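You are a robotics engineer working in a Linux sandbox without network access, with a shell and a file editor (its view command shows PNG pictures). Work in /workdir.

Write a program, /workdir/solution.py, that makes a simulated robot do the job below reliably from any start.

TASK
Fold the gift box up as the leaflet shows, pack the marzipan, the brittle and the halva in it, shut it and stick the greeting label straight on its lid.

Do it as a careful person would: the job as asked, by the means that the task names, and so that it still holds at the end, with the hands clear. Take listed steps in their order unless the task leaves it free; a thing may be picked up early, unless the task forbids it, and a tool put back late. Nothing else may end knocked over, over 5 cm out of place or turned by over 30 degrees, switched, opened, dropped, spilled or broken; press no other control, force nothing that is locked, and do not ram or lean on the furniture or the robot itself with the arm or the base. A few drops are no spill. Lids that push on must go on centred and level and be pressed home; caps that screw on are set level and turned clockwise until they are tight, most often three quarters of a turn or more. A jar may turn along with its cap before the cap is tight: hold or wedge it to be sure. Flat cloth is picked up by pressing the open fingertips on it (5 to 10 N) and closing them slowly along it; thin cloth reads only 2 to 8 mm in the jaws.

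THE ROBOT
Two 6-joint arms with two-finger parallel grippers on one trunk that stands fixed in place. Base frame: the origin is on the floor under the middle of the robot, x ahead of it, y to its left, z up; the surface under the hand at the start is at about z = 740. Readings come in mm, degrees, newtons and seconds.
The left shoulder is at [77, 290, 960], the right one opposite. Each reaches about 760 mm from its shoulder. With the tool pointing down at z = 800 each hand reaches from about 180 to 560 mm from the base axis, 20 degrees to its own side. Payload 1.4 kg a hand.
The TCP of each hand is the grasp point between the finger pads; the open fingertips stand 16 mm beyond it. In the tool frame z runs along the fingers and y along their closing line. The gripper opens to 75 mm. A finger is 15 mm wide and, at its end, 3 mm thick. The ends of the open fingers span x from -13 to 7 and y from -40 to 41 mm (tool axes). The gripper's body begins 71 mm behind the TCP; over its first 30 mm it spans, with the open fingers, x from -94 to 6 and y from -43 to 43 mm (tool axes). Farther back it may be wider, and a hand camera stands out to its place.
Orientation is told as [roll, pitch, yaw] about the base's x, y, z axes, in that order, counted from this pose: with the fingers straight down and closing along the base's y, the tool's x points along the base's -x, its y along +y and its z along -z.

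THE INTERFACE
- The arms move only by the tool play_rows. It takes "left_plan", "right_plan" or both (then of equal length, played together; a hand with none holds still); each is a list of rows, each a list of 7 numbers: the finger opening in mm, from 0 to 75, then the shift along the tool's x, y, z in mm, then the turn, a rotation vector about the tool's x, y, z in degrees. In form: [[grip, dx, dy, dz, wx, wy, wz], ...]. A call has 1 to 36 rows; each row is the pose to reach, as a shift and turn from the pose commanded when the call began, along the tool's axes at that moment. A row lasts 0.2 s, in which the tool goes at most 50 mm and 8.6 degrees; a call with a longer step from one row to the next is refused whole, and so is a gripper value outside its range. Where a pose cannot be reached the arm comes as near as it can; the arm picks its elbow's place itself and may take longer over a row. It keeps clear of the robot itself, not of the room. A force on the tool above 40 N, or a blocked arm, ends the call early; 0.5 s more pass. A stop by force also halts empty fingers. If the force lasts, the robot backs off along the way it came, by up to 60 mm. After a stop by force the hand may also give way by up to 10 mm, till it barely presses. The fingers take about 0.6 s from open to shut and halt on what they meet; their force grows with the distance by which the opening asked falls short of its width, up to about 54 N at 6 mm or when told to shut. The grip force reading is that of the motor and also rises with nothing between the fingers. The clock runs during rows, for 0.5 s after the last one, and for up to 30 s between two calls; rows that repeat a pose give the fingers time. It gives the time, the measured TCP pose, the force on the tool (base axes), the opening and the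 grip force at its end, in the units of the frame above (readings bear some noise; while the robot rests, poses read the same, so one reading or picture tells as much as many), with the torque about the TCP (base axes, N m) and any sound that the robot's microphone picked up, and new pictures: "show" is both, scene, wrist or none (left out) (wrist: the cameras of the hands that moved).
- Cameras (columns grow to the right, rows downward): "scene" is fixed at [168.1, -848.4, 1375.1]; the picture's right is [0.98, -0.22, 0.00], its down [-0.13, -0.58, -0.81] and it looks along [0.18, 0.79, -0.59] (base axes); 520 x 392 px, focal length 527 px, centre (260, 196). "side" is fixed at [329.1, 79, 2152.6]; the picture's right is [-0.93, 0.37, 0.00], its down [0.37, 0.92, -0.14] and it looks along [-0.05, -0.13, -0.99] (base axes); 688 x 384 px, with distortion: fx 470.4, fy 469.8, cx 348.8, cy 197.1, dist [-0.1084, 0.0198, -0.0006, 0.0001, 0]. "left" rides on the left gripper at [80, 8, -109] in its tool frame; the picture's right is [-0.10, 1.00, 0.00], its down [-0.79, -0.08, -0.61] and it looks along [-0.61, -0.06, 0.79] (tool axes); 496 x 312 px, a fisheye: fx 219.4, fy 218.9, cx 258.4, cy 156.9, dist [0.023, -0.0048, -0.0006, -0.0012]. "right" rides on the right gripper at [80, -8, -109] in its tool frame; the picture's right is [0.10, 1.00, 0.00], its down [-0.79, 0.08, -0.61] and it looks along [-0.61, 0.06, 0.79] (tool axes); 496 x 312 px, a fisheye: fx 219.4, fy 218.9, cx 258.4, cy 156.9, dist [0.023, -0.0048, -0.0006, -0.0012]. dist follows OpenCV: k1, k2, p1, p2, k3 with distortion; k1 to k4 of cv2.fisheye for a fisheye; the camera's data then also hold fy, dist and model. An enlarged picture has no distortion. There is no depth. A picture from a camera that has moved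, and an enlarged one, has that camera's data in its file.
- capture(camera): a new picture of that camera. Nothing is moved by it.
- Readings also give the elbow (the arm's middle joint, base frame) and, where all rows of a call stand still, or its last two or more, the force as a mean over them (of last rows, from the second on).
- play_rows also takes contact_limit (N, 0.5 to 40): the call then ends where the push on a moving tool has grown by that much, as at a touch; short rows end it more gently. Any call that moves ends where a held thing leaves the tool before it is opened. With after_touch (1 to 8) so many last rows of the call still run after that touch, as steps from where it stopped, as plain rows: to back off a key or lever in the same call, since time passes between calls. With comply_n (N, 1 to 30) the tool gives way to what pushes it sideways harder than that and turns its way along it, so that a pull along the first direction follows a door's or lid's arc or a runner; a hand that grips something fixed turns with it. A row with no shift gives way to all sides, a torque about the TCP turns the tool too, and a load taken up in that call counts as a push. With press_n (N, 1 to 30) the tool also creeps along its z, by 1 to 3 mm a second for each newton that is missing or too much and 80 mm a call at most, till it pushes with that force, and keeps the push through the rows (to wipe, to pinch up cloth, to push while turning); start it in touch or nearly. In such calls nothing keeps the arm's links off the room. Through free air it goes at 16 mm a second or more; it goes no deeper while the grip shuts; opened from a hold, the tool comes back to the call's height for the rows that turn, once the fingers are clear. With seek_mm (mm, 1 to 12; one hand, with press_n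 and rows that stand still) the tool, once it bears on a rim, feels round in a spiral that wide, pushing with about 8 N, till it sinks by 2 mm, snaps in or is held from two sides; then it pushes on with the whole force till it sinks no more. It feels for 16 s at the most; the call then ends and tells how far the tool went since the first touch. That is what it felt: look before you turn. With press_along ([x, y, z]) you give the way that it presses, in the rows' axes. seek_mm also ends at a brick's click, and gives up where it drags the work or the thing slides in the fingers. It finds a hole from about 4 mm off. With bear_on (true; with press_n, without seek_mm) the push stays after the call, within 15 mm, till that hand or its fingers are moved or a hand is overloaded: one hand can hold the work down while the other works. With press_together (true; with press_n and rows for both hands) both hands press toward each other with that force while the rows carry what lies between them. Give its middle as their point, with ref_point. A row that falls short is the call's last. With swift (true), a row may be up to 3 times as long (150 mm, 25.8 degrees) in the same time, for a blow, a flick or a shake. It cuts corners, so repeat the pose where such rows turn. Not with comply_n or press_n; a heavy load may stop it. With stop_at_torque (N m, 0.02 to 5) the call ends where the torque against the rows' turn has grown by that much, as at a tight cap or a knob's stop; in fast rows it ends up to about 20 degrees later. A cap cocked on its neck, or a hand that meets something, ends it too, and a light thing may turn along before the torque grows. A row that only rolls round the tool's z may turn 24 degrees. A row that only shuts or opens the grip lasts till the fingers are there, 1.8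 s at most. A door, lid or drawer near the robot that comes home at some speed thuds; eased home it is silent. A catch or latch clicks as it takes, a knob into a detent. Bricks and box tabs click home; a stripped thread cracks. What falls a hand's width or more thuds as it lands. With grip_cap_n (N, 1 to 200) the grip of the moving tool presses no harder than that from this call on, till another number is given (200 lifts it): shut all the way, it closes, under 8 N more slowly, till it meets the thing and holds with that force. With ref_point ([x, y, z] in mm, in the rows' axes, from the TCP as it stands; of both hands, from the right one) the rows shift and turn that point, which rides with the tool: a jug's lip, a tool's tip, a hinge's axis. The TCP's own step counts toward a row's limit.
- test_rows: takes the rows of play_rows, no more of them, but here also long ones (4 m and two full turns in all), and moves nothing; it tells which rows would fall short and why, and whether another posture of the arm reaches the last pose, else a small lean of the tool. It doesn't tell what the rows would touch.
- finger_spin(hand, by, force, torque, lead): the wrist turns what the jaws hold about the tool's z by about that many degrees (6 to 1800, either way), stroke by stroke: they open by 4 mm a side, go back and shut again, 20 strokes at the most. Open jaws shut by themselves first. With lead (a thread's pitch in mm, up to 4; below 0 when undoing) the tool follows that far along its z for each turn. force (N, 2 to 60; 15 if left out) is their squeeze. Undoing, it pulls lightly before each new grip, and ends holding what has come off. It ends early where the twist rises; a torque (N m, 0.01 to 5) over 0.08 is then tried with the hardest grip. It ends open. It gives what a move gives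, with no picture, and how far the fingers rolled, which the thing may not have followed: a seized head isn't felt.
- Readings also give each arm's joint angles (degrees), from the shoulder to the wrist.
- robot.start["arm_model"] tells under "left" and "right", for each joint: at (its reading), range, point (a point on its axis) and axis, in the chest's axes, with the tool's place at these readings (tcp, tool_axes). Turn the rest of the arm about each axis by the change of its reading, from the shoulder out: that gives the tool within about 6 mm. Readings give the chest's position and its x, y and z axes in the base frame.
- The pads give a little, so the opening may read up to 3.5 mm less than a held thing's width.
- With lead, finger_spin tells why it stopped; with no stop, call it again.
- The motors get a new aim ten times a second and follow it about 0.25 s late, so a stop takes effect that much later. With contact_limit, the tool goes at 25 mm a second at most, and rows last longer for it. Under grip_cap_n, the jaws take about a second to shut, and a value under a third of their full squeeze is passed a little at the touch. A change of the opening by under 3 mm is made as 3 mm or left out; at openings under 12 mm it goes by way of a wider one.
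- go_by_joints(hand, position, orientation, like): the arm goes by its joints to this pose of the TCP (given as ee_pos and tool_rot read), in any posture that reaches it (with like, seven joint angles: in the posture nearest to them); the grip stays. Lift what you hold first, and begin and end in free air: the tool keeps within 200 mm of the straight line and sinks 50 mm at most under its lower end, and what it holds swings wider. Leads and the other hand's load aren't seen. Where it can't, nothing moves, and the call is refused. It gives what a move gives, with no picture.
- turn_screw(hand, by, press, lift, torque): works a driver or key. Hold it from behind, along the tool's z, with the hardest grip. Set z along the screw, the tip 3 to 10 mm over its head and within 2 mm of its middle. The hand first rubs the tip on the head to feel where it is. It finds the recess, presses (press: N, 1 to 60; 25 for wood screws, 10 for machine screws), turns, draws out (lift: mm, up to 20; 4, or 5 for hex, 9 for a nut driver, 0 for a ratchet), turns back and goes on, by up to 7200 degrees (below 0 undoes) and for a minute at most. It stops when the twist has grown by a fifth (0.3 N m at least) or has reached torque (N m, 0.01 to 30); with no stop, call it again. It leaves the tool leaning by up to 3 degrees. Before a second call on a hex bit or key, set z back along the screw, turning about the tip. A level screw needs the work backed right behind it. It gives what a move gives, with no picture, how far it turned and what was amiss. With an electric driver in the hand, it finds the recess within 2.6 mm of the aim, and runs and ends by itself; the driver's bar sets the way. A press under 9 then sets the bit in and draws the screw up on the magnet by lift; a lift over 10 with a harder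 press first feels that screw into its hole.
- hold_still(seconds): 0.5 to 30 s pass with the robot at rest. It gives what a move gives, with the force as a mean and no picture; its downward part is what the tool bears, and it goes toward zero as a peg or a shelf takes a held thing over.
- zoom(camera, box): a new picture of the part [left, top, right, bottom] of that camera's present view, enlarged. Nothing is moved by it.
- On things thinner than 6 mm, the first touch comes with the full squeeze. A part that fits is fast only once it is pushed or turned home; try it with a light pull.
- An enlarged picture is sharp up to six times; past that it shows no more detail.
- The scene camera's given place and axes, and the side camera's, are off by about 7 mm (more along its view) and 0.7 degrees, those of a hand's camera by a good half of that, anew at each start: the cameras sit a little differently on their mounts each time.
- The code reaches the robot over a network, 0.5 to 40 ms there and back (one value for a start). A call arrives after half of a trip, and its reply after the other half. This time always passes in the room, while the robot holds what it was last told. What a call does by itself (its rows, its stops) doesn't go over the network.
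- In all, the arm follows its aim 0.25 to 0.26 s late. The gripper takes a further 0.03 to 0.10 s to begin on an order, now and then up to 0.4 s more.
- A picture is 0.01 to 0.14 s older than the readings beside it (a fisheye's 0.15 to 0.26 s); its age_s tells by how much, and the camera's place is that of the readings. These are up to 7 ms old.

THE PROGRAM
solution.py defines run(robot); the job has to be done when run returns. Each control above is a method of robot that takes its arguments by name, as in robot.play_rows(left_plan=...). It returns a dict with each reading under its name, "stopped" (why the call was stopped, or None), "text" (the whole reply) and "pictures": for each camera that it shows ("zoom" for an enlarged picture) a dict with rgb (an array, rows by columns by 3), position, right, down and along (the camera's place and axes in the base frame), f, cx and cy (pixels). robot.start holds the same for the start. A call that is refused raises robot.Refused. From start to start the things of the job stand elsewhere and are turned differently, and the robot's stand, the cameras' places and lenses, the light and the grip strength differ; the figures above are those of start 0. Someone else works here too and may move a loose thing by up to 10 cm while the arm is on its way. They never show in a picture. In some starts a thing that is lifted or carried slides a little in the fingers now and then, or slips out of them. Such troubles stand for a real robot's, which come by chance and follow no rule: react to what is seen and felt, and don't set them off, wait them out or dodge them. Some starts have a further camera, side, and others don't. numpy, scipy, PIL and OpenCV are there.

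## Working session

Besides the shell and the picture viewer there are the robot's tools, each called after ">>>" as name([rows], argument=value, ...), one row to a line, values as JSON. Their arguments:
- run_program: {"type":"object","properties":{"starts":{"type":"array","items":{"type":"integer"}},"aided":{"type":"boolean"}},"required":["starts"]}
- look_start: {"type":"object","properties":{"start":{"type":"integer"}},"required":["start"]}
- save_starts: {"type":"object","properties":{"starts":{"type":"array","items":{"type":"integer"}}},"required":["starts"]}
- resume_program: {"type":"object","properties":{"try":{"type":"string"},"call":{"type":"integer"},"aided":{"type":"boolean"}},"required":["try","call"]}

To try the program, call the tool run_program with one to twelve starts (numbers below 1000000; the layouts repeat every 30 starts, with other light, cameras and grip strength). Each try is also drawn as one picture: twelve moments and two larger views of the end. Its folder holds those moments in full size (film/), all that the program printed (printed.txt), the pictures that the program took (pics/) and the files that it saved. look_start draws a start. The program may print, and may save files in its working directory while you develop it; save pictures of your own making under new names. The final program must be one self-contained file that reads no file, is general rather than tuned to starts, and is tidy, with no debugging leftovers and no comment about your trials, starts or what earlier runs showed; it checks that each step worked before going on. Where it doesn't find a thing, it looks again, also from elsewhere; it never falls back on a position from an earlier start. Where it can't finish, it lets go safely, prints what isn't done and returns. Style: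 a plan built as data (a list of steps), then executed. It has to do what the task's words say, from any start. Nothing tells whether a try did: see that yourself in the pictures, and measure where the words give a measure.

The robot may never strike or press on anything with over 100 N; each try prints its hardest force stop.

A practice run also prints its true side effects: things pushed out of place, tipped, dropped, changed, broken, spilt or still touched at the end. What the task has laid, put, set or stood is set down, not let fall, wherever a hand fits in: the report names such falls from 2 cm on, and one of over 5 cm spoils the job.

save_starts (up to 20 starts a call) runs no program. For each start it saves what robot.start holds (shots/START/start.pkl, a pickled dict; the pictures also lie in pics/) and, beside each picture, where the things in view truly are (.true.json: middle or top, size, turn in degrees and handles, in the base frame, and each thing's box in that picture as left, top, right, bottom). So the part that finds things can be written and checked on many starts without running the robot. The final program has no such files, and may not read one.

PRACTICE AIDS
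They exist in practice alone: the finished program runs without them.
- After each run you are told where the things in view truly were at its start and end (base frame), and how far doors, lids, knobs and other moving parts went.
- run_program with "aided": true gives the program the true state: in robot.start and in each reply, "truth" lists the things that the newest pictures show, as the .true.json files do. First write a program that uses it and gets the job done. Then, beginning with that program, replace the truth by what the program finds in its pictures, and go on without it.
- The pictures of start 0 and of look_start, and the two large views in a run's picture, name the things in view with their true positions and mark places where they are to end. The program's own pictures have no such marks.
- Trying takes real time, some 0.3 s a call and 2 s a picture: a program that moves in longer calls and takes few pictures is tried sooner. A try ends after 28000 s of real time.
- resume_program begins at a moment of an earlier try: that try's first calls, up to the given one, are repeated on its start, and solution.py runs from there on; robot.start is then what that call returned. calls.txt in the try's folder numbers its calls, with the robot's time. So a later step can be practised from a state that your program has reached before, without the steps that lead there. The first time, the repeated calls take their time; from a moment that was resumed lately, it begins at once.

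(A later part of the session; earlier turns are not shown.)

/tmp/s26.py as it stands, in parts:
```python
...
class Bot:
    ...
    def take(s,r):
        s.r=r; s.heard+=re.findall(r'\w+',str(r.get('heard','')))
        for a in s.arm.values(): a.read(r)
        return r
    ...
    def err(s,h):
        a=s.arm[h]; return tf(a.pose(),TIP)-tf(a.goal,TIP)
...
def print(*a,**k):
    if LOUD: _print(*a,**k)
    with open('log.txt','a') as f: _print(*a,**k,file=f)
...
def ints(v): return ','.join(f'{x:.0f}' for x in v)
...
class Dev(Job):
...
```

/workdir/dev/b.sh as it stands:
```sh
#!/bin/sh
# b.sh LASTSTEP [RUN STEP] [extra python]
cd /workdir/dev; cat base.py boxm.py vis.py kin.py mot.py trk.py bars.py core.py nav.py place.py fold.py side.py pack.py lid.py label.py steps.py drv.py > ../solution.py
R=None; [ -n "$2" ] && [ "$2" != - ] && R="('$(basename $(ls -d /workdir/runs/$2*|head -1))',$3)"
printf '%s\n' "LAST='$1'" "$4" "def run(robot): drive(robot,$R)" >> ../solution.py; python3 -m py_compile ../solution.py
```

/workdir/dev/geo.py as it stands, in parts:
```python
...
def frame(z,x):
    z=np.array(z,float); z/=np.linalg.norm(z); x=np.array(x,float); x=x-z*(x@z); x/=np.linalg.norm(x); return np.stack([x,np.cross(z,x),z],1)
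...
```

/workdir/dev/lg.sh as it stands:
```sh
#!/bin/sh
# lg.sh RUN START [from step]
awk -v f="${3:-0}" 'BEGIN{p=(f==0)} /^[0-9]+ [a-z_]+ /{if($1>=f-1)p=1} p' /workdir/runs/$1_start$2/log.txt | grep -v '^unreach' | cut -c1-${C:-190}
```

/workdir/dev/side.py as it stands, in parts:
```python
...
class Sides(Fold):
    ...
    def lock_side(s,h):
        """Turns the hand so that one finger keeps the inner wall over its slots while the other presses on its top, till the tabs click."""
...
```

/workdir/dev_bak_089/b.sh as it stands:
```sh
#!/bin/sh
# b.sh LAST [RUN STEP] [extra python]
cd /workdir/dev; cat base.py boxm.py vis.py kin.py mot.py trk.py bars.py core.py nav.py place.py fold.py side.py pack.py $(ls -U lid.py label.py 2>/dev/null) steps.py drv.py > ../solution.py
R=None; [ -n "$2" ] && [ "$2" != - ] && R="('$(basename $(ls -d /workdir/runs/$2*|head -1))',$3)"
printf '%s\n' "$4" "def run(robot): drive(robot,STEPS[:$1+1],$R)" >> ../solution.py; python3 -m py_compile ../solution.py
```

>>> resume_program(try="091_start26", call=210, aided=true)

```text
start 26: the program ran to its end; ended at 474 s after 30 calls; force stops 0; side effects: none; picture: runs/094_start26/film.png
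truly, at the start (base frame, mm): gift box middle [288.0, 24.0, 741.0], turned -116.0 degrees; marzipan middle [234.0, 349.0, 757.0], turned -92.0 degrees; gift box inside top [292.0, 22.0, 743.0], turned -116.0 degrees; brittle middle [316.0, 351.0, 756.0], turned -88.0 degrees; halva middle [398.0, 353.0, 757.0], turned -84.0 degrees; greeting label middle [424.0, -353.0, 815.0], turned -89.0 degrees; sweets board middle [316.0, 351.0, 744.0], turned -88.0 degrees; gift box front wall middle [205.0, 64.0, 741.0], turned to 0.0 degrees (shut 90.0, open 0.0); gift box back wall middle [372.0, -18.0, 741.0], turned to -0.0 degrees (shut 90.0, open 0.0); gift box right outer wall middle [231.0, -93.0, 741.0], turned to 0.0 degrees (shut 90.0, open 0.0); gift box left front ear middle [260.0, 174.0, 741.0], turned to -0.0 degrees (shut 90.0, open 0.0); gift box left inner wall middle [376.0, 202.0, 741.0], turned to 0.0 degrees (shut 90.0, open 0.0); gift box left wall top middle [361.0, 171.0, 741.0], turned to 0.0 degrees (shut 90.0, open 0.0); gift box right front ear middle [152.0, -46.0, 741.0], turned to -0.0 degrees (shut 90.0, open 0.0); gift box right back ear middle [316.0, -127.0, 741.0], turned to 0.0 degrees (shut 90.0, open 0.0); gift box right wall top middle [215.0, -124.0, 741.0], turned to 0.0 degrees (shut 90.0, open 0.0)
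truly, at the end (base frame, mm): gift box middle [383.0, 10.0, 742.0], turned -92.0 degrees; marzipan middle [234.0, 349.0, 757.0], turned -92.0 degrees; gift box inside top [387.0, 10.0, 743.0], turned -92.0 degrees; brittle middle [316.0, 351.0, 756.0], turned -88.0 degrees; halva middle [398.0, 353.0, 757.0], turned -84.0 degrees; greeting label middle [424.0, -353.0, 815.0], turned -89.0 degrees; gift box right lid wing middle [448.0, -102.0, 865.0], turned to -1.3 degrees (shut 90.0, open 0.0); gift box left lid wing middle [454.0, 118.0, 865.0], turned to -0.7 degrees (shut 90.0, open 0.0); gift box right wall top middle [380.0, -85.0, 805.0], turned to 79.4 degrees (shut 90.0, open 0.0); gift box right outer wall middle [380.0, -88.0, 773.0], turned to 89.6 degrees (shut 90.0, open 0.0); gift box right front ear middle [345.0, -84.0, 773.0], turned to 89.5 degrees (shut 90.0, open 0.0); gift box right inner wall middle [380.0, -81.0, 775.0], turned to 99.9 degrees (shut 90.0, open 0.0); gift box left front ear middle [351.0, 106.0, 773.0], turned to 90.1 degrees (shut 90.0, open 0.0); gift box tuck flap middle [455.0, 8.0, 952.0], turned to -0.0 degrees (shut 90.0, open 0.0); gift box left back ear middle [421.0, 105.0, 773.0], turned to 86.8 degrees (shut 90.0, open 0.0); gift box lid middle [450.0, 8.0, 864.0], turned to -0.8 degrees (shut 90.0, open 0.0)
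truly, parts that move: gift box front wall turns from 90 (shut) to 0 (open) degrees: 0 at the start, 0 to 82.9 on the way, 82.9 at the end; gift box back wall turns from 90 (shut) to 0 (open) degrees: -0 at the start, -0 to 91.3 on the way, 89.5 at the end; gift box right outer wall turns from 90 (shut) to 0 (open) degrees: 0 at the start, 0 to 90.3 on the way, 89.6 at the end; gift box left front ear turns from 90 (shut) to 0 (open) degrees: -0 at the start, -0 to 90.2 on the way, 90.1 at the end; gift box left inner wall turns from 90 (shut) to 0 (open) degrees: 0 at the start, 0 to 0.1 on the way, 0.1 at the end; gift box left wall top turns from 90 (shut) to 0 (open) degrees: 0 at the start, 0 to 0.7 on the way, 0.7 at the end; gift box right front ear turns from 90 (shut) to 0 (open) degrees: -0 at the start, -0 to 89.9 on the way, 89.5 at the end; gift box right back ear turns from 90 (shut) to 0 (open) degrees: 0 at the start, 0 to 89.9 on the way, 89.5 at the end
END 19lock_side 240 []
```

```bash
cd /workdir; dev/lg.sh 094 26; dev/b.sh lock_side 091_start0 16 "MAXT=0;TSTEP='17'; TRACE=(3,'outerR','topR','innerR','back')"
```

```text
  look#0 l 398 0.74 d-8,6,3 innerR=92(115) topR=86(65)
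    0 381,11,-2,0  innerR=112 outerR=90 topR=54 -10,-101,41 e-1,5,-2
    3 381,11,-2,0  innerR=118 outerR=90 topR=61 5,-107,58 e-1,-2,-3
    6 381,11,-2,0  innerR=115 outerR=90 topR=65 14,-91,52 e-4,-2,2
   press 3 9 -6,-0,0
   press 3 14 -7,-2,-2
   press 5 14 -6,-2,-3
   press 3 18 -7,-2,-3
   HEARD 234 'click, click'
   press 5 21 -9,-4,-6
  look#1 lr 930 0.81 d-9,3,1 innerR=95(100)
19 lock_side right @ 240 383,10,-2,0 FRONT=88 BACK=87 earBL=87 earBR=90 earFL=90 earFR=90 innerR=100 outerR=90 topR=79
```

>>> resume_program(try="091_start0", call=202, aided=true)

```text
start 0: the program ran to its end; ended at 465 s after 30 calls; force stops 0; side effects: none; picture: runs/095_start0/film.png
truly, at the start (base frame, mm): gift box middle [288.0, -128.0, 741.0], turned -97.0 degrees; marzipan middle [240.0, 225.0, 757.0], turned -91.0 degrees; gift box inside top [292.0, -128.0, 743.0], turned -97.0 degrees; brittle middle [322.0, 230.0, 756.0], turned -87.0 degrees; halva middle [404.0, 234.0, 757.0], turned -83.0 degrees; greeting label middle [409.0, -408.0, 815.0], turned -119.0 degrees; gift box left inner wall middle [312.0, 70.0, 741.0], turned to 0.0 degrees (shut 90.0, open 0.0); gift box back wall middle [381.0, -139.0, 741.0], turned to -0.0 degrees (shut 90.0, open 0.0); sweets board middle [322.0, 230.0, 744.0], turned -87.0 degrees; gift box left wall top middle [308.0, 36.0, 741.0], turned to 0.0 degrees (shut 90.0, open 0.0); gift box front wall middle [196.0, -117.0, 741.0], turned to 0.0 degrees (shut 90.0, open 0.0); gift box left outer wall middle [304.0, 1.0, 741.0], turned to 0.0 degrees (shut 90.0, open 0.0); gift box left back ear middle [394.0, -17.0, 741.0], turned to 0.0 degrees (shut 90.0, open 0.0); gift box right outer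 wall middle [273.0, -257.0, 741.0], turned to 0.0 degrees (shut 90.0, open 0.0); gift box right back ear middle [365.0, -260.0, 741.0], turned to 0.0 degrees (shut 90.0, open 0.0); gift box left front ear middle [212.0, 5.0, 741.0], turned to -0.0 degrees (shut 90.0, open 0.0)
truly, at the end (base frame, mm): gift box middle [432.0, -105.0, 742.0], turned -70.0 degrees; marzipan middle [240.0, 225.0, 757.0], turned -91.0 degrees; gift box inside top [436.0, -103.0, 743.0], turned -70.0 degrees; brittle middle [322.0, 230.0, 756.0], turned -87.0 degrees; halva middle [404.0, 234.0, 757.0], turned -83.0 degrees; greeting label middle [409.0, -408.0, 815.0], turned -119.0 degrees; gift box right lid wing middle [533.0, -185.0, 865.0], turned to -1.2 degrees (shut 90.0, open 0.0); gift box left lid wing middle [457.0, 22.0, 865.0], turned to 0.2 degrees (shut 90.0, open 0.0); gift box right wall top middle [465.0, -194.0, 805.0], turned to 79.4 degrees (shut 90.0, open 0.0); gift box right front ear middle [432.0, -206.0, 773.0], turned to 89.5 degrees (shut 90.0, open 0.0); gift box right outer wall middle [466.0, -197.0, 773.0], turned to 89.6 degrees (shut 90.0, open 0.0); gift box left front ear middle [364.0, -24.0, 773.0], turned to 81.0 degrees (shut 90.0, open 0.0); gift box right inner wall middle [463.0, -190.0, 775.0], turned to 99.9 degrees (shut 90.0, open 0.0); gift box tuck flap middle [499.0, -80.0, 952.0], turned to -0.0 degrees (shut 90.0, open 0.0); gift box left back ear middle [432.0, -3.0, 773.0], turned to 89.3 degrees (shut 90.0, open 0.0); gift box left wall top middle [375.0, 50.0, 742.0], turned to 0.8 degrees (shut 90.0, open 0.0)
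truly, parts that move: gift box left inner wall turns from 90 (shut) to 0 (open) degrees: 0 at the start, 0 to 0.3 on the way, 0.2 at the end; gift box back wall turns from 90 (shut) to 0 (open) degrees: -0 at the start, -0 to 138.4 on the way, 91.2 at the end; gift box left wall top turns from 90 (shut) to 0 (open) degrees: 0 at the start, 0 to 1.4 on the way, 0.8 at the end; gift box front wall turns from 90 (shut) to 0 (open) degrees: 0 at the start, 0 to 138.7 on the way, 82.9 at the end; gift box left outer wall turns from 90 (shut) to 0 (open) degrees: 0 at the start, -0.1 to 2.1 on the way, -0.1 at the end; gift box left back ear turns from 90 (shut) to 0 (open) degrees: 0 at the start, -3 to 152.3 on the way, 89.3 at the end; gift box right outer wall turns from 90 (shut) to 0 (open) degrees: 0 at the start, 0 to 90.1 on the way, 89.6 at the end; gift box right back ear turns from 90 (shut) to 0 (open) degrees: 0 at the start, 0 to 150.1 on the way, 89.4 at the end
END 17lock_side 232 []
```

```bash
cd /workdir; dev/lg.sh 095 0
```

```text
  look#0 l 330 0.72 d-7,-3,0 innerR=92(112) topR=86(68)
    0 429,-104,19,0  innerR=109 outerR=89 topR=57 -15,-102,39 e-6,4,-5
    3 429,-104,19,0  innerR=114 outerR=90 topR=61 1,-106,55 e-4,-1,-6
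    6 430,-104,20,0  innerR=114 outerR=90 topR=66 10,-94,50 e-7,-5,0
   press 3 9 -7,-4,-2
   press 3 14 -9,-3,-5
   press 5 14 -9,-5,-5
   press 3 18 -10,-3,-6
   HEARD 226 'click, click'
   press 5 21 -11,-4,-8
  look#1 lr 988 0.87 d-7,-1,-1 innerR=95(100)
17 lock_side right @ 232 432,-105,20,0 FRONT=89 BACK=86 EARBR=90 earBL=89 earFL=81 earFR=90 innerR=100 outerR=90 topR=79
```

```bash
cd /workdir/dev; cat > /tmp/x.py <<'E'
MAXT=0
def _lock(s,h):
    o=OTHER[h]; _follow=s.follow
    def follow(ways,**k):
        w=ways.get(h)
        if w and len(w)==1 and w[0][2][2]==-14:
            for n in (12,16,20,24,28):
                r=s.bot.take(s.robot.play_rows(right_plan=[[66,0,0,0,0,0,0]]*12,press_n=n,press_along=list(map(float,-s.arm[h].cmd[2,:3]))))
                print(n,r['right_wrist_force'],ints(s.frame[h][:3,:3].T@s.bot.err(h)),r['stopped'],[(k,v) for k,v in r.items() if 'press' in k])
                if 'click' in s.bot.heard: break
            r=s.bot.take(s.robot.hold_still(seconds=1)); print(r['right_wrist_force'],ints(s.frame[h][:3,:3].T@s.bot.err(h)))
            return
        r=_follow(ways,**k); print('  F',r['right_wrist_force'],ints(s.frame[h][:3,:3].T@s.bot.err(h)))
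    s.follow=follow; Sides.lock_side(s,h); del s.follow
Dev.lock_side=_lock
E
./b.sh lock_side 091_start0 16 "$(cat /tmp/x.py)"
```

```text
(no output)
```

>>> resume_program(try="091_start0", call=202, aided=true)

```text
start 0: the program ran to its end; ended at 464 s after 18 calls; force stops 0; side effects: none; picture: runs/096_start0/film.png
truly, at the start (base frame, mm): gift box middle [288.0, -128.0, 741.0], turned -97.0 degrees; marzipan middle [240.0, 225.0, 757.0], turned -91.0 degrees; gift box inside top [292.0, -128.0, 743.0], turned -97.0 degrees; brittle middle [322.0, 230.0, 756.0], turned -87.0 degrees; halva middle [404.0, 234.0, 757.0], turned -83.0 degrees; greeting label middle [409.0, -408.0, 815.0], turned -119.0 degrees; gift box left inner wall middle [312.0, 70.0, 741.0], turned to 0.0 degrees (shut 90.0, open 0.0); gift box back wall middle [381.0, -139.0, 741.0], turned to -0.0 degrees (shut 90.0, open 0.0); sweets board middle [322.0, 230.0, 744.0], turned -87.0 degrees; gift box left wall top middle [308.0, 36.0, 741.0], turned to 0.0 degrees (shut 90.0, open 0.0); gift box front wall middle [196.0, -117.0, 741.0], turned to 0.0 degrees (shut 90.0, open 0.0); gift box left outer wall middle [304.0, 1.0, 741.0], turned to 0.0 degrees (shut 90.0, open 0.0); gift box left back ear middle [394.0, -17.0, 741.0], turned to 0.0 degrees (shut 90.0, open 0.0); gift box right outer wall middle [273.0, -257.0, 741.0], turned to 0.0 degrees (shut 90.0, open 0.0); gift box right back ear middle [365.0, -260.0, 741.0], turned to 0.0 degrees (shut 90.0, open 0.0); gift box left front ear middle [212.0, 5.0, 741.0], turned to -0.0 degrees (shut 90.0, open 0.0)
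truly, at the end (base frame, mm): gift box middle [432.0, -104.0, 742.0], turned -69.0 degrees; marzipan middle [240.0, 225.0, 757.0], turned -91.0 degrees; gift box inside top [436.0, -103.0, 743.0], turned -69.0 degrees; brittle middle [322.0, 230.0, 756.0], turned -87.0 degrees; halva middle [404.0, 234.0, 757.0], turned -83.0 degrees; greeting label middle [409.0, -408.0, 815.0], turned -119.0 degrees; gift box right lid wing middle [535.0, -184.0, 865.0], turned to -1.2 degrees (shut 90.0, open 0.0); gift box left lid wing middle [456.0, 23.0, 865.0], turned to 0.2 degrees (shut 90.0, open 0.0); gift box right wall top middle [466.0, -194.0, 805.0], turned to 79.5 degrees (shut 90.0, open 0.0); gift box right front ear middle [433.0, -206.0, 773.0], turned to 89.5 degrees (shut 90.0, open 0.0); gift box right outer wall middle [467.0, -197.0, 773.0], turned to 89.6 degrees (shut 90.0, open 0.0); gift box right inner wall middle [464.0, -190.0, 775.0], turned to 99.7 degrees (shut 90.0, open 0.0); gift box left front ear middle [364.0, -24.0, 773.0], turned to 81.0 degrees (shut 90.0, open 0.0); gift box tuck flap middle [499.0, -79.0, 952.0], turned to -0.0 degrees (shut 90.0, open 0.0); gift box left back ear middle [432.0, -3.0, 773.0], turned to 89.3 degrees (shut 90.0, open 0.0); gift box left wall top middle [374.0, 50.0, 742.0], turned to 0.8 degrees (shut 90.0, open 0.0)
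truly, parts that move: gift box left inner wall turns from 90 (shut) to 0 (open) degrees: 0 at the start, 0 to 0.2 on the way, 0.2 at the end; gift box back wall turns from 90 (shut) to 0 (open) degrees: -0 at the start, -0 to 91.3 on the way, 90.2 at the end; gift box left wall top turns from 90 (shut) to 0 (open) degrees: 0 at the start, 0 to 0.8 on the way, 0.8 at the end; gift box front wall turns from 90 (shut) to 0 (open) degrees: 0 at the start, 0 to 83.1 on the way, 83.1 at the end; gift box left outer wall turns from 90 (shut) to 0 (open) degrees: 0 at the start, -0.1 to 1.1 on the way, -0.1 at the end; gift box left back ear turns from 90 (shut) to 0 (open) degrees: 0 at the start, 0 to 91.2 on the way, 89.3 at the end; gift box right outer wall turns from 90 (shut) to 0 (open) degrees: 0 at the start, 0 to 90.1 on the way, 89.6 at the end; gift box right back ear turns from 90 (shut) to 0 (open) degrees: 0 at the start, 0 to 0 on the way, 0 at the end
END 17lock_side 220 []
```

```bash
cd /workdir; C=400 dev/lg.sh 096 0
```

```text
  look#0 l 337 0.74 d-6,-4,1 innerR=92(112) topR=86(68)
  F [-4.5, 1.4, 6.2] -8,-5,1
  F [-9.3, -0.1, 16.1] -9,-4,-2
   press 3 9 -9,-4,-2
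12 [-7.8, 0.3, 13.8] -9,-3,-2 None []
   HEARD 213 'click, click'
16 [-12.8, -1.2, 18.9] -7,-4,-4 None []
[-11.3, -0.2, 16.8] -7,-4,-4
   press 3 14 -7,-4,-4
  F [-0.4, -1.7, -3.6] 2,-1,-5
  look#1 lr 961 0.85 d-7,-3,-1 innerR=95(100)
17 lock_side right @ 220 432,-104,21,0 FRONT=88 BACK=86 EARBR=90 earBL=89 earFL=81 earFR=90 innerR=100 outerR=90 topR=80
```

```bash
cd /workdir && ls dev && wc -l dev/*.py && cat dev/b.sh && cat dev/base.py dev/mot.py
```

```text
b.sh
bars.py
base.py
boxm.py
cal.py
cal2.py
cal3.py
calfit.py
core.py
dbg.py
drv.py
dry.py
e1.py
e10.py
e11.py
e12.py
e13.py
e14.py
e15.py
e16.py
e2.py
e3.py
e4.py
e5.py
e6.py
e7.py
e8.py
e9.py
fingerfit.py
fold.py
foot.py
geo.py
keys.py
kin.py
label.py
lay.py
lg.sh
lib.py
lid.py
mk.sh
mot.py
nav.py
off.py
old_vis.py
ops.py
ortho.py
pack.py
place.py
plan.py
probe.py
sh2.py
show.py
side.py
steps.py
tchk.py
trk.py
vis.py
vv.py
    56 dev/bars.py
    36 dev/base.py
    62 dev/boxm.py
    22 dev/cal.py
    10 dev/cal2.py
    32 dev/cal3.py
    33 dev/calfit.py
   121 dev/core.py
    66 dev/dbg.py
    97 dev/drv.py
    17 dev/dry.py
    24 dev/e1.py
    27 dev/e10.py
    13 dev/e11.py
    23 dev/e12.py
    18 dev/e13.py
    22 dev/e14.py
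    15 dev/e15.py
     9 dev/e16.py
    29 dev/e2.py
    19 dev/e3.py
    24 dev/e4.py
    20 dev/e5.py
    25 dev/e6.py
     6 dev/e7.py
    21 dev/e8.py
    14 dev/e9.py
    43 dev/fingerfit.py
   117 dev/fold.py
    11 dev/foot.py
    53 dev/geo.py
    25 dev/keys.py
    31 dev/kin.py
    55 dev/label.py
    11 dev/lay.py
    36 dev/lib.py
    46 dev/lid.py
   102 dev/mot.py
    58 dev/nav.py
    14 dev/off.py
    58 dev/old_vis.py
    33 dev/ops.py
     9 dev/ortho.py
    67 dev/pack.py
    39 dev/place.py
    17 dev/plan.py
    10 dev/probe.py
    17 dev/sh2.py
    17 dev/show.py
    66 dev/side.py
    44 dev/steps.py
    20 dev/tchk.py
   159 dev/trk.py
    30 dev/vis.py
     4 dev/vv.py
  2053 total
#!/bin/sh
# b.sh LASTSTEP [RUN STEP] [extra python]
cd /workdir/dev; cat base.py boxm.py vis.py kin.py mot.py trk.py bars.py core.py nav.py place.py fold.py side.py pack.py lid.py label.py steps.py drv.py > ../solution.py
R=None; [ -n "$2" ] && [ "$2" != - ] && R="('$(basename $(ls -d /workdir/runs/$2*|head -1))',$3)"
printf '%s\n' "LAST='$1'" "$4" "def run(robot): drive(robot,$R)" >> ../solution.py; python3 -m py_compile ../solution.py
import numpy as np, cv2, re, time, pickle, json
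from scipy.spatial.transform import Rotation as Rot
R0=np.diag([-1.,1.,-1.])
def rpy2R(r): return Rot.from_euler('xyz',r,degrees=True).as_matrix()@R0
def R2rpy(R): return Rot.from_matrix(R@R0.T).as_euler('xyz',degrees=True)
def rv(v): return Rot.from_rotvec(np.asarray(v,float),degrees=True).as_matrix()
def logR(R): return Rot.from_matrix(R).as_rotvec(degrees=True)
def T_(R,p):
    T=np.eye(4); T[:3,:3]=R; T[:3,3]=p; return T
def inv(T): return T_(T[:3,:3].T,-T[:3,:3].T@T[:3,3])
def Rx(a): return rv([a,0,0])
def Ry(a): return rv([0,a,0])
def Rz(a): return rv([0,0,a])
def interp(A,B,s):
    return T_(A[:3,:3]@rv(s*logR(A[:3,:3].T@B[:3,:3])),A[:3,3]*(1-s)+B[:3,3]*s)
def pose(r,h): return T_(rpy2R(r[h+'_tool_rot']),r[h+'_ee_pos'])
def camT(p): return T_(np.stack([p['right'],p['down'],p['along']],1),p['position'])
def project(p,P,T=None):
    if T is None: T=camT(p)
    Q=(np.asarray(P,float)-T[:3,3])@T[:3,:3]
    f=p['f']; fy=p.get('fy',f)
    if p.get('model')=='fisheye':
        r=np.hypot(Q[...,0],Q[...,1])+1e-9; th=np.arctan2(r,Q[...,2]); k=p['dist']
        d=th*(1+k[0]*th**2+k[1]*th**4+k[2]*th**6+k[3]*th**8)/r
        x,y=Q[...,0]*d,Q[...,1]*d
    else:
        x,y=Q[...,0]/Q[...,2],Q[...,1]/Q[...,2]
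        if 'dist' in p:
            k=p['dist']; r2=x*x+y*y; d=1+k[0]*r2+k[1]*r2**2+k[4]*r2**3
            x,y=x*d+2*k[2]*x*y+k[3]*(r2+2*x*x),y*d+k[2]*(r2+2*y*y)+2*k[3]*x*y
    return np.stack([f*x+p['cx'],fy*y+p['cy']],-1)
def loadpic(fn):
    p=json.load(open(fn.replace('.png','.json')))
    p={k:(np.array(v) if isinstance(v,list) else v) for k,v in p.items()}
    p['rgb']=cv2.imread(fn)[:,:,::-1].copy(); return p
np.set_printoptions(precision=1,suppress=True,linewidth=200)
H=('left','right')
DEAD=np.array([.34,1.2,.93,.74,.72,.62])
LASH=np.array([.18,.08,.05,.08,.08,.16])
STIFF=np.radians([75,70,70,10,10,10.])
FLEX=np.array([0,.02,.01,.6,.38,.3])
TIP=np.array([1.,0,16])
def grav(K,q):
    T,p,a=K.chain(q)
    tau=np.zeros(6)
    for c,m,l in (((p[1]+p[2])/2,1.5,2),((p[2]+p[3])/2,1.,3),(p[4],.8,5),(tf(T,[-40,0,-110]),1.,6)):
        tau[:l]+=np.sum(a[:l]*np.cross((c-p[:l])/1000,[0,0,-9.8*m]),1)
    return tau
class Arm:
    def __init__(s,h,r,model):
        s.h=h; s.K=Kin(model); s.off=np.zeros(6); s.mount=np.zeros(6); s.dead=DEAD.copy()
        s.q=joints(r,h); s.read(r); s.qc=s.q.copy(); s.cmd=s.K.fk(s.q); s.grip=min(75,r[h+'_finger_gap']); s.load=np.zeros(6); s.goal=s.pose(); s.F=np.zeros(3); s.lost=False
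    def read(s,r):
        s.q=s.K.ik(pose(r,s.h),joints(r,s.h))[0]; s.gap=r[s.h+'_finger_gap']
    def lag(s): return np.clip((s.qc-s.load-s.q)/(.7*s.dead),-1,1)
    def bend(s,q,lag): return s.off+FLEX*grav(s.K,q)-LASH*lag
    def pose(s): return s.K.fk(s.q+s.bend(s.q,s.lag()))
    def camera(s,p): return s.pose()@inv(s.K.fk(s.q))@camT(p)@delta(s.mount)
    def rows(s,way):
        warned=0; out=[]; q=s.q.copy(); lag=s.lag()
        for T,g,F in way:
            qt,err=s.K.ik(T,q+s.off,spare=3.5)
            if err>3 and not warned: warned=1; print('unreachable',s.h,T[:3,3],R2rpy(T[:3,:3]),qt,err)
            if err>12: raise Trouble('the %s hand cannot reach its work'%s.h)
            qn=qt-s.bend(qt,0)
            lag=np.clip(lag+(qn+LASH*lag-q)/.15,-1,1)
            q=qn+LASH*lag
            _,p,a=s.K.chain(q)
            load=np.sum(a*np.cross((tf(T,TIP)-p)/1000,F),1)/STIFF
            qc=np.clip(q+lag*s.dead+load,s.K.rng[:,0]+.3,s.K.rng[:,1]-.3)
            out.append((s.K.fk(qc),g,qc,load))
        return out
def apart(A,B):
    """The distance and the angle between two poses."""
    return np.array([np.linalg.norm(A[:3,3]-B[:3,3]),np.linalg.norm(logR(A[:3,:3].T@B[:3,:3]))])
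def as_row(start,T,grip):
    D=inv(start)@T
    return [float(x) for x in (np.clip(grip,0,75),*D[:3,3],*logR(D[:3,:3]))]
SHORTFALL=' hand out of reach, approached as far as the arm can'
class Bot:
    """Moves the arms along ways of (pose, opening, force), and keeps track of what they were last told."""
    def __init__(s,robot):
        s.robot=robot; s.r=robot.start; s.heard=[]; s.carrying=False
        s.arm={h:Arm(h,s.r,s.r['arm_model'][h]) for h in H}
    def take(s,r):
        s.r=r; s.heard+=re.findall(r'\w+',str(r.get('heard','')))
        for a in s.arm.values(): a.read(r)
        return r
    def resync(s,h):
        """After a stop the commanded pose is known only roughly. This sets it anew; the hand must be in free air."""
        a=s.arm[h]; pose={'position':a.cmd[:3,3].tolist(),'orientation':R2rpy(a.cmd[:3,:3]).tolist()}
        s.take(s.robot.go_by_joints(hand=h,like=s.r[h+'_joint angles'],**pose)); a.lost=False
    def play(s,ways,patience=5,**kw):
        n=max(len(v) for v in ways.values()); ways={h:v+[v[-1]]*(n-len(v)) for h,v in ways.items()}
        rows={h:s.arm[h].rows(v) for h,v in ways.items()}; fine={h:[(s.arm[h].cmd,)] for h in ways}; source=[0]
        for i in range(n):
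            m=int(np.ceil(max(1e-3,*(max(apart(fine[h][-1][0],rows[h][i][0])/[49,8.4]) for h in ways)))); source+=[i]*m
            for h in ways: fine[h]+=[(interp(fine[h][-1][0],rows[h][i][0],(k+1)/m),)+rows[h][i][1:] for k in range(m)]
        for k in range(1,len(source),36):
            r=s.take(s.robot.play_rows(**{h+'_plan':[as_row(s.arm[h].cmd,T,g) for T,g,_,_ in v[k:k+36]] for h,v in fine.items()},**kw))
            hitch=r['stopped'] or ' '.join(r.get(h+SHORTFALL,'') for h in ways).strip()
            ended=re.search(r'row (\d+)',hitch); row=min(len(source)-1,k+(int(ended[1])-1 if ended else 35))
            for h,v in fine.items():
                a=s.arm[h]; a.cmd,a.grip,a.qc,a.load=v[row]; a.goal=ways[h][source[row]][0]
                short=re.search(r'short by (\S+) mm and (\S+) deg',r.get(h+SHORTFALL,''))
                if short:
                    part=np.array(short.groups(),float)@[1,3]/(apart(a.cmd,v[row-1][0])@[1,3]+.1)
                    a.cmd=interp(a.cmd,v[row-1][0],min(1,part)); a.lost=True
            if not hitch: continue
            print('   HITCH',hitch[:110],*[ints(s.arm[h].goal[:3,3]) for h in ways])
            if r['stopped']:
                kept={h:[(a.goal,a.grip,a.F)] for h,a in s.arm.items()}
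                for a in s.arm.values(): a.qc=a.q.copy(); a.cmd=a.K.fk(a.q); a.load=np.zeros(6)
                if patience and 'left the tool' in hitch and not s.carrying:
                    return s.play({**kept,**{h:v[source[row]:] for h,v in ways.items()}},patience-1,**kw)
            elif patience:
                rest=[i for i in range(source[row],n) if any(apart(v[i][0],v[source[row]][0])@[1,3]>4 or v[i][1]!=s.arm[h].grip for h,v in ways.items())]
                return s.play({h:v[rest[0]:] for h,v in ways.items()},patience-1,**kw) if rest else r
            for a in s.arm.values(): a.goal=a.pose(); a.F=np.zeros(3); a.lost=True
            raise Trouble(hitch)
        return s.r
    def move(s,mm=20,deg=5,hold=0,kw={},**tg):
        """each target: pose or (pose, grip[, force])"""
        legs={}
        for h,Ts in tg.items():
            if not isinstance(Ts,list): Ts=[Ts]
            a=s.arm[h]; A=a.goal; g0=a.grip; F0=a.F; v=[]
            for T in Ts:
                T=T if isinstance(T,tuple) else (T,)
                B=T[0]; g1=T[1] if len(T)>1 and T[1] is not None else g0; F1=np.array(T[2],float) if len(T)>2 else np.zeros(3)
                n=int(max(1,np.ceil(np.linalg.norm(A[:3,3]-B[:3,3])/mm),np.ceil(np.linalg.norm(logR(A[:3,:3].T@B[:3,:3]))/deg),np.ceil(np.linalg.norm(F1-F0)/3)))
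                v+=[(interp(A,B,t),g0+(g1-g0)*t,F0+(F1-F0)*t) for t in np.arange(1,n+1)/n]
                A,g0,F0=B,g1,F1
            legs[h]=v+[v[-1]]*hold; a.F=F0
        return s.play(legs,**kw)
    def err(s,h):
        a=s.arm[h]; return tf(a.pose(),TIP)-tf(a.goal,TIP)
def at(p,R,pt=TIP): return T_(R,np.asarray(p,float)-R@np.asarray(pt,float))
```

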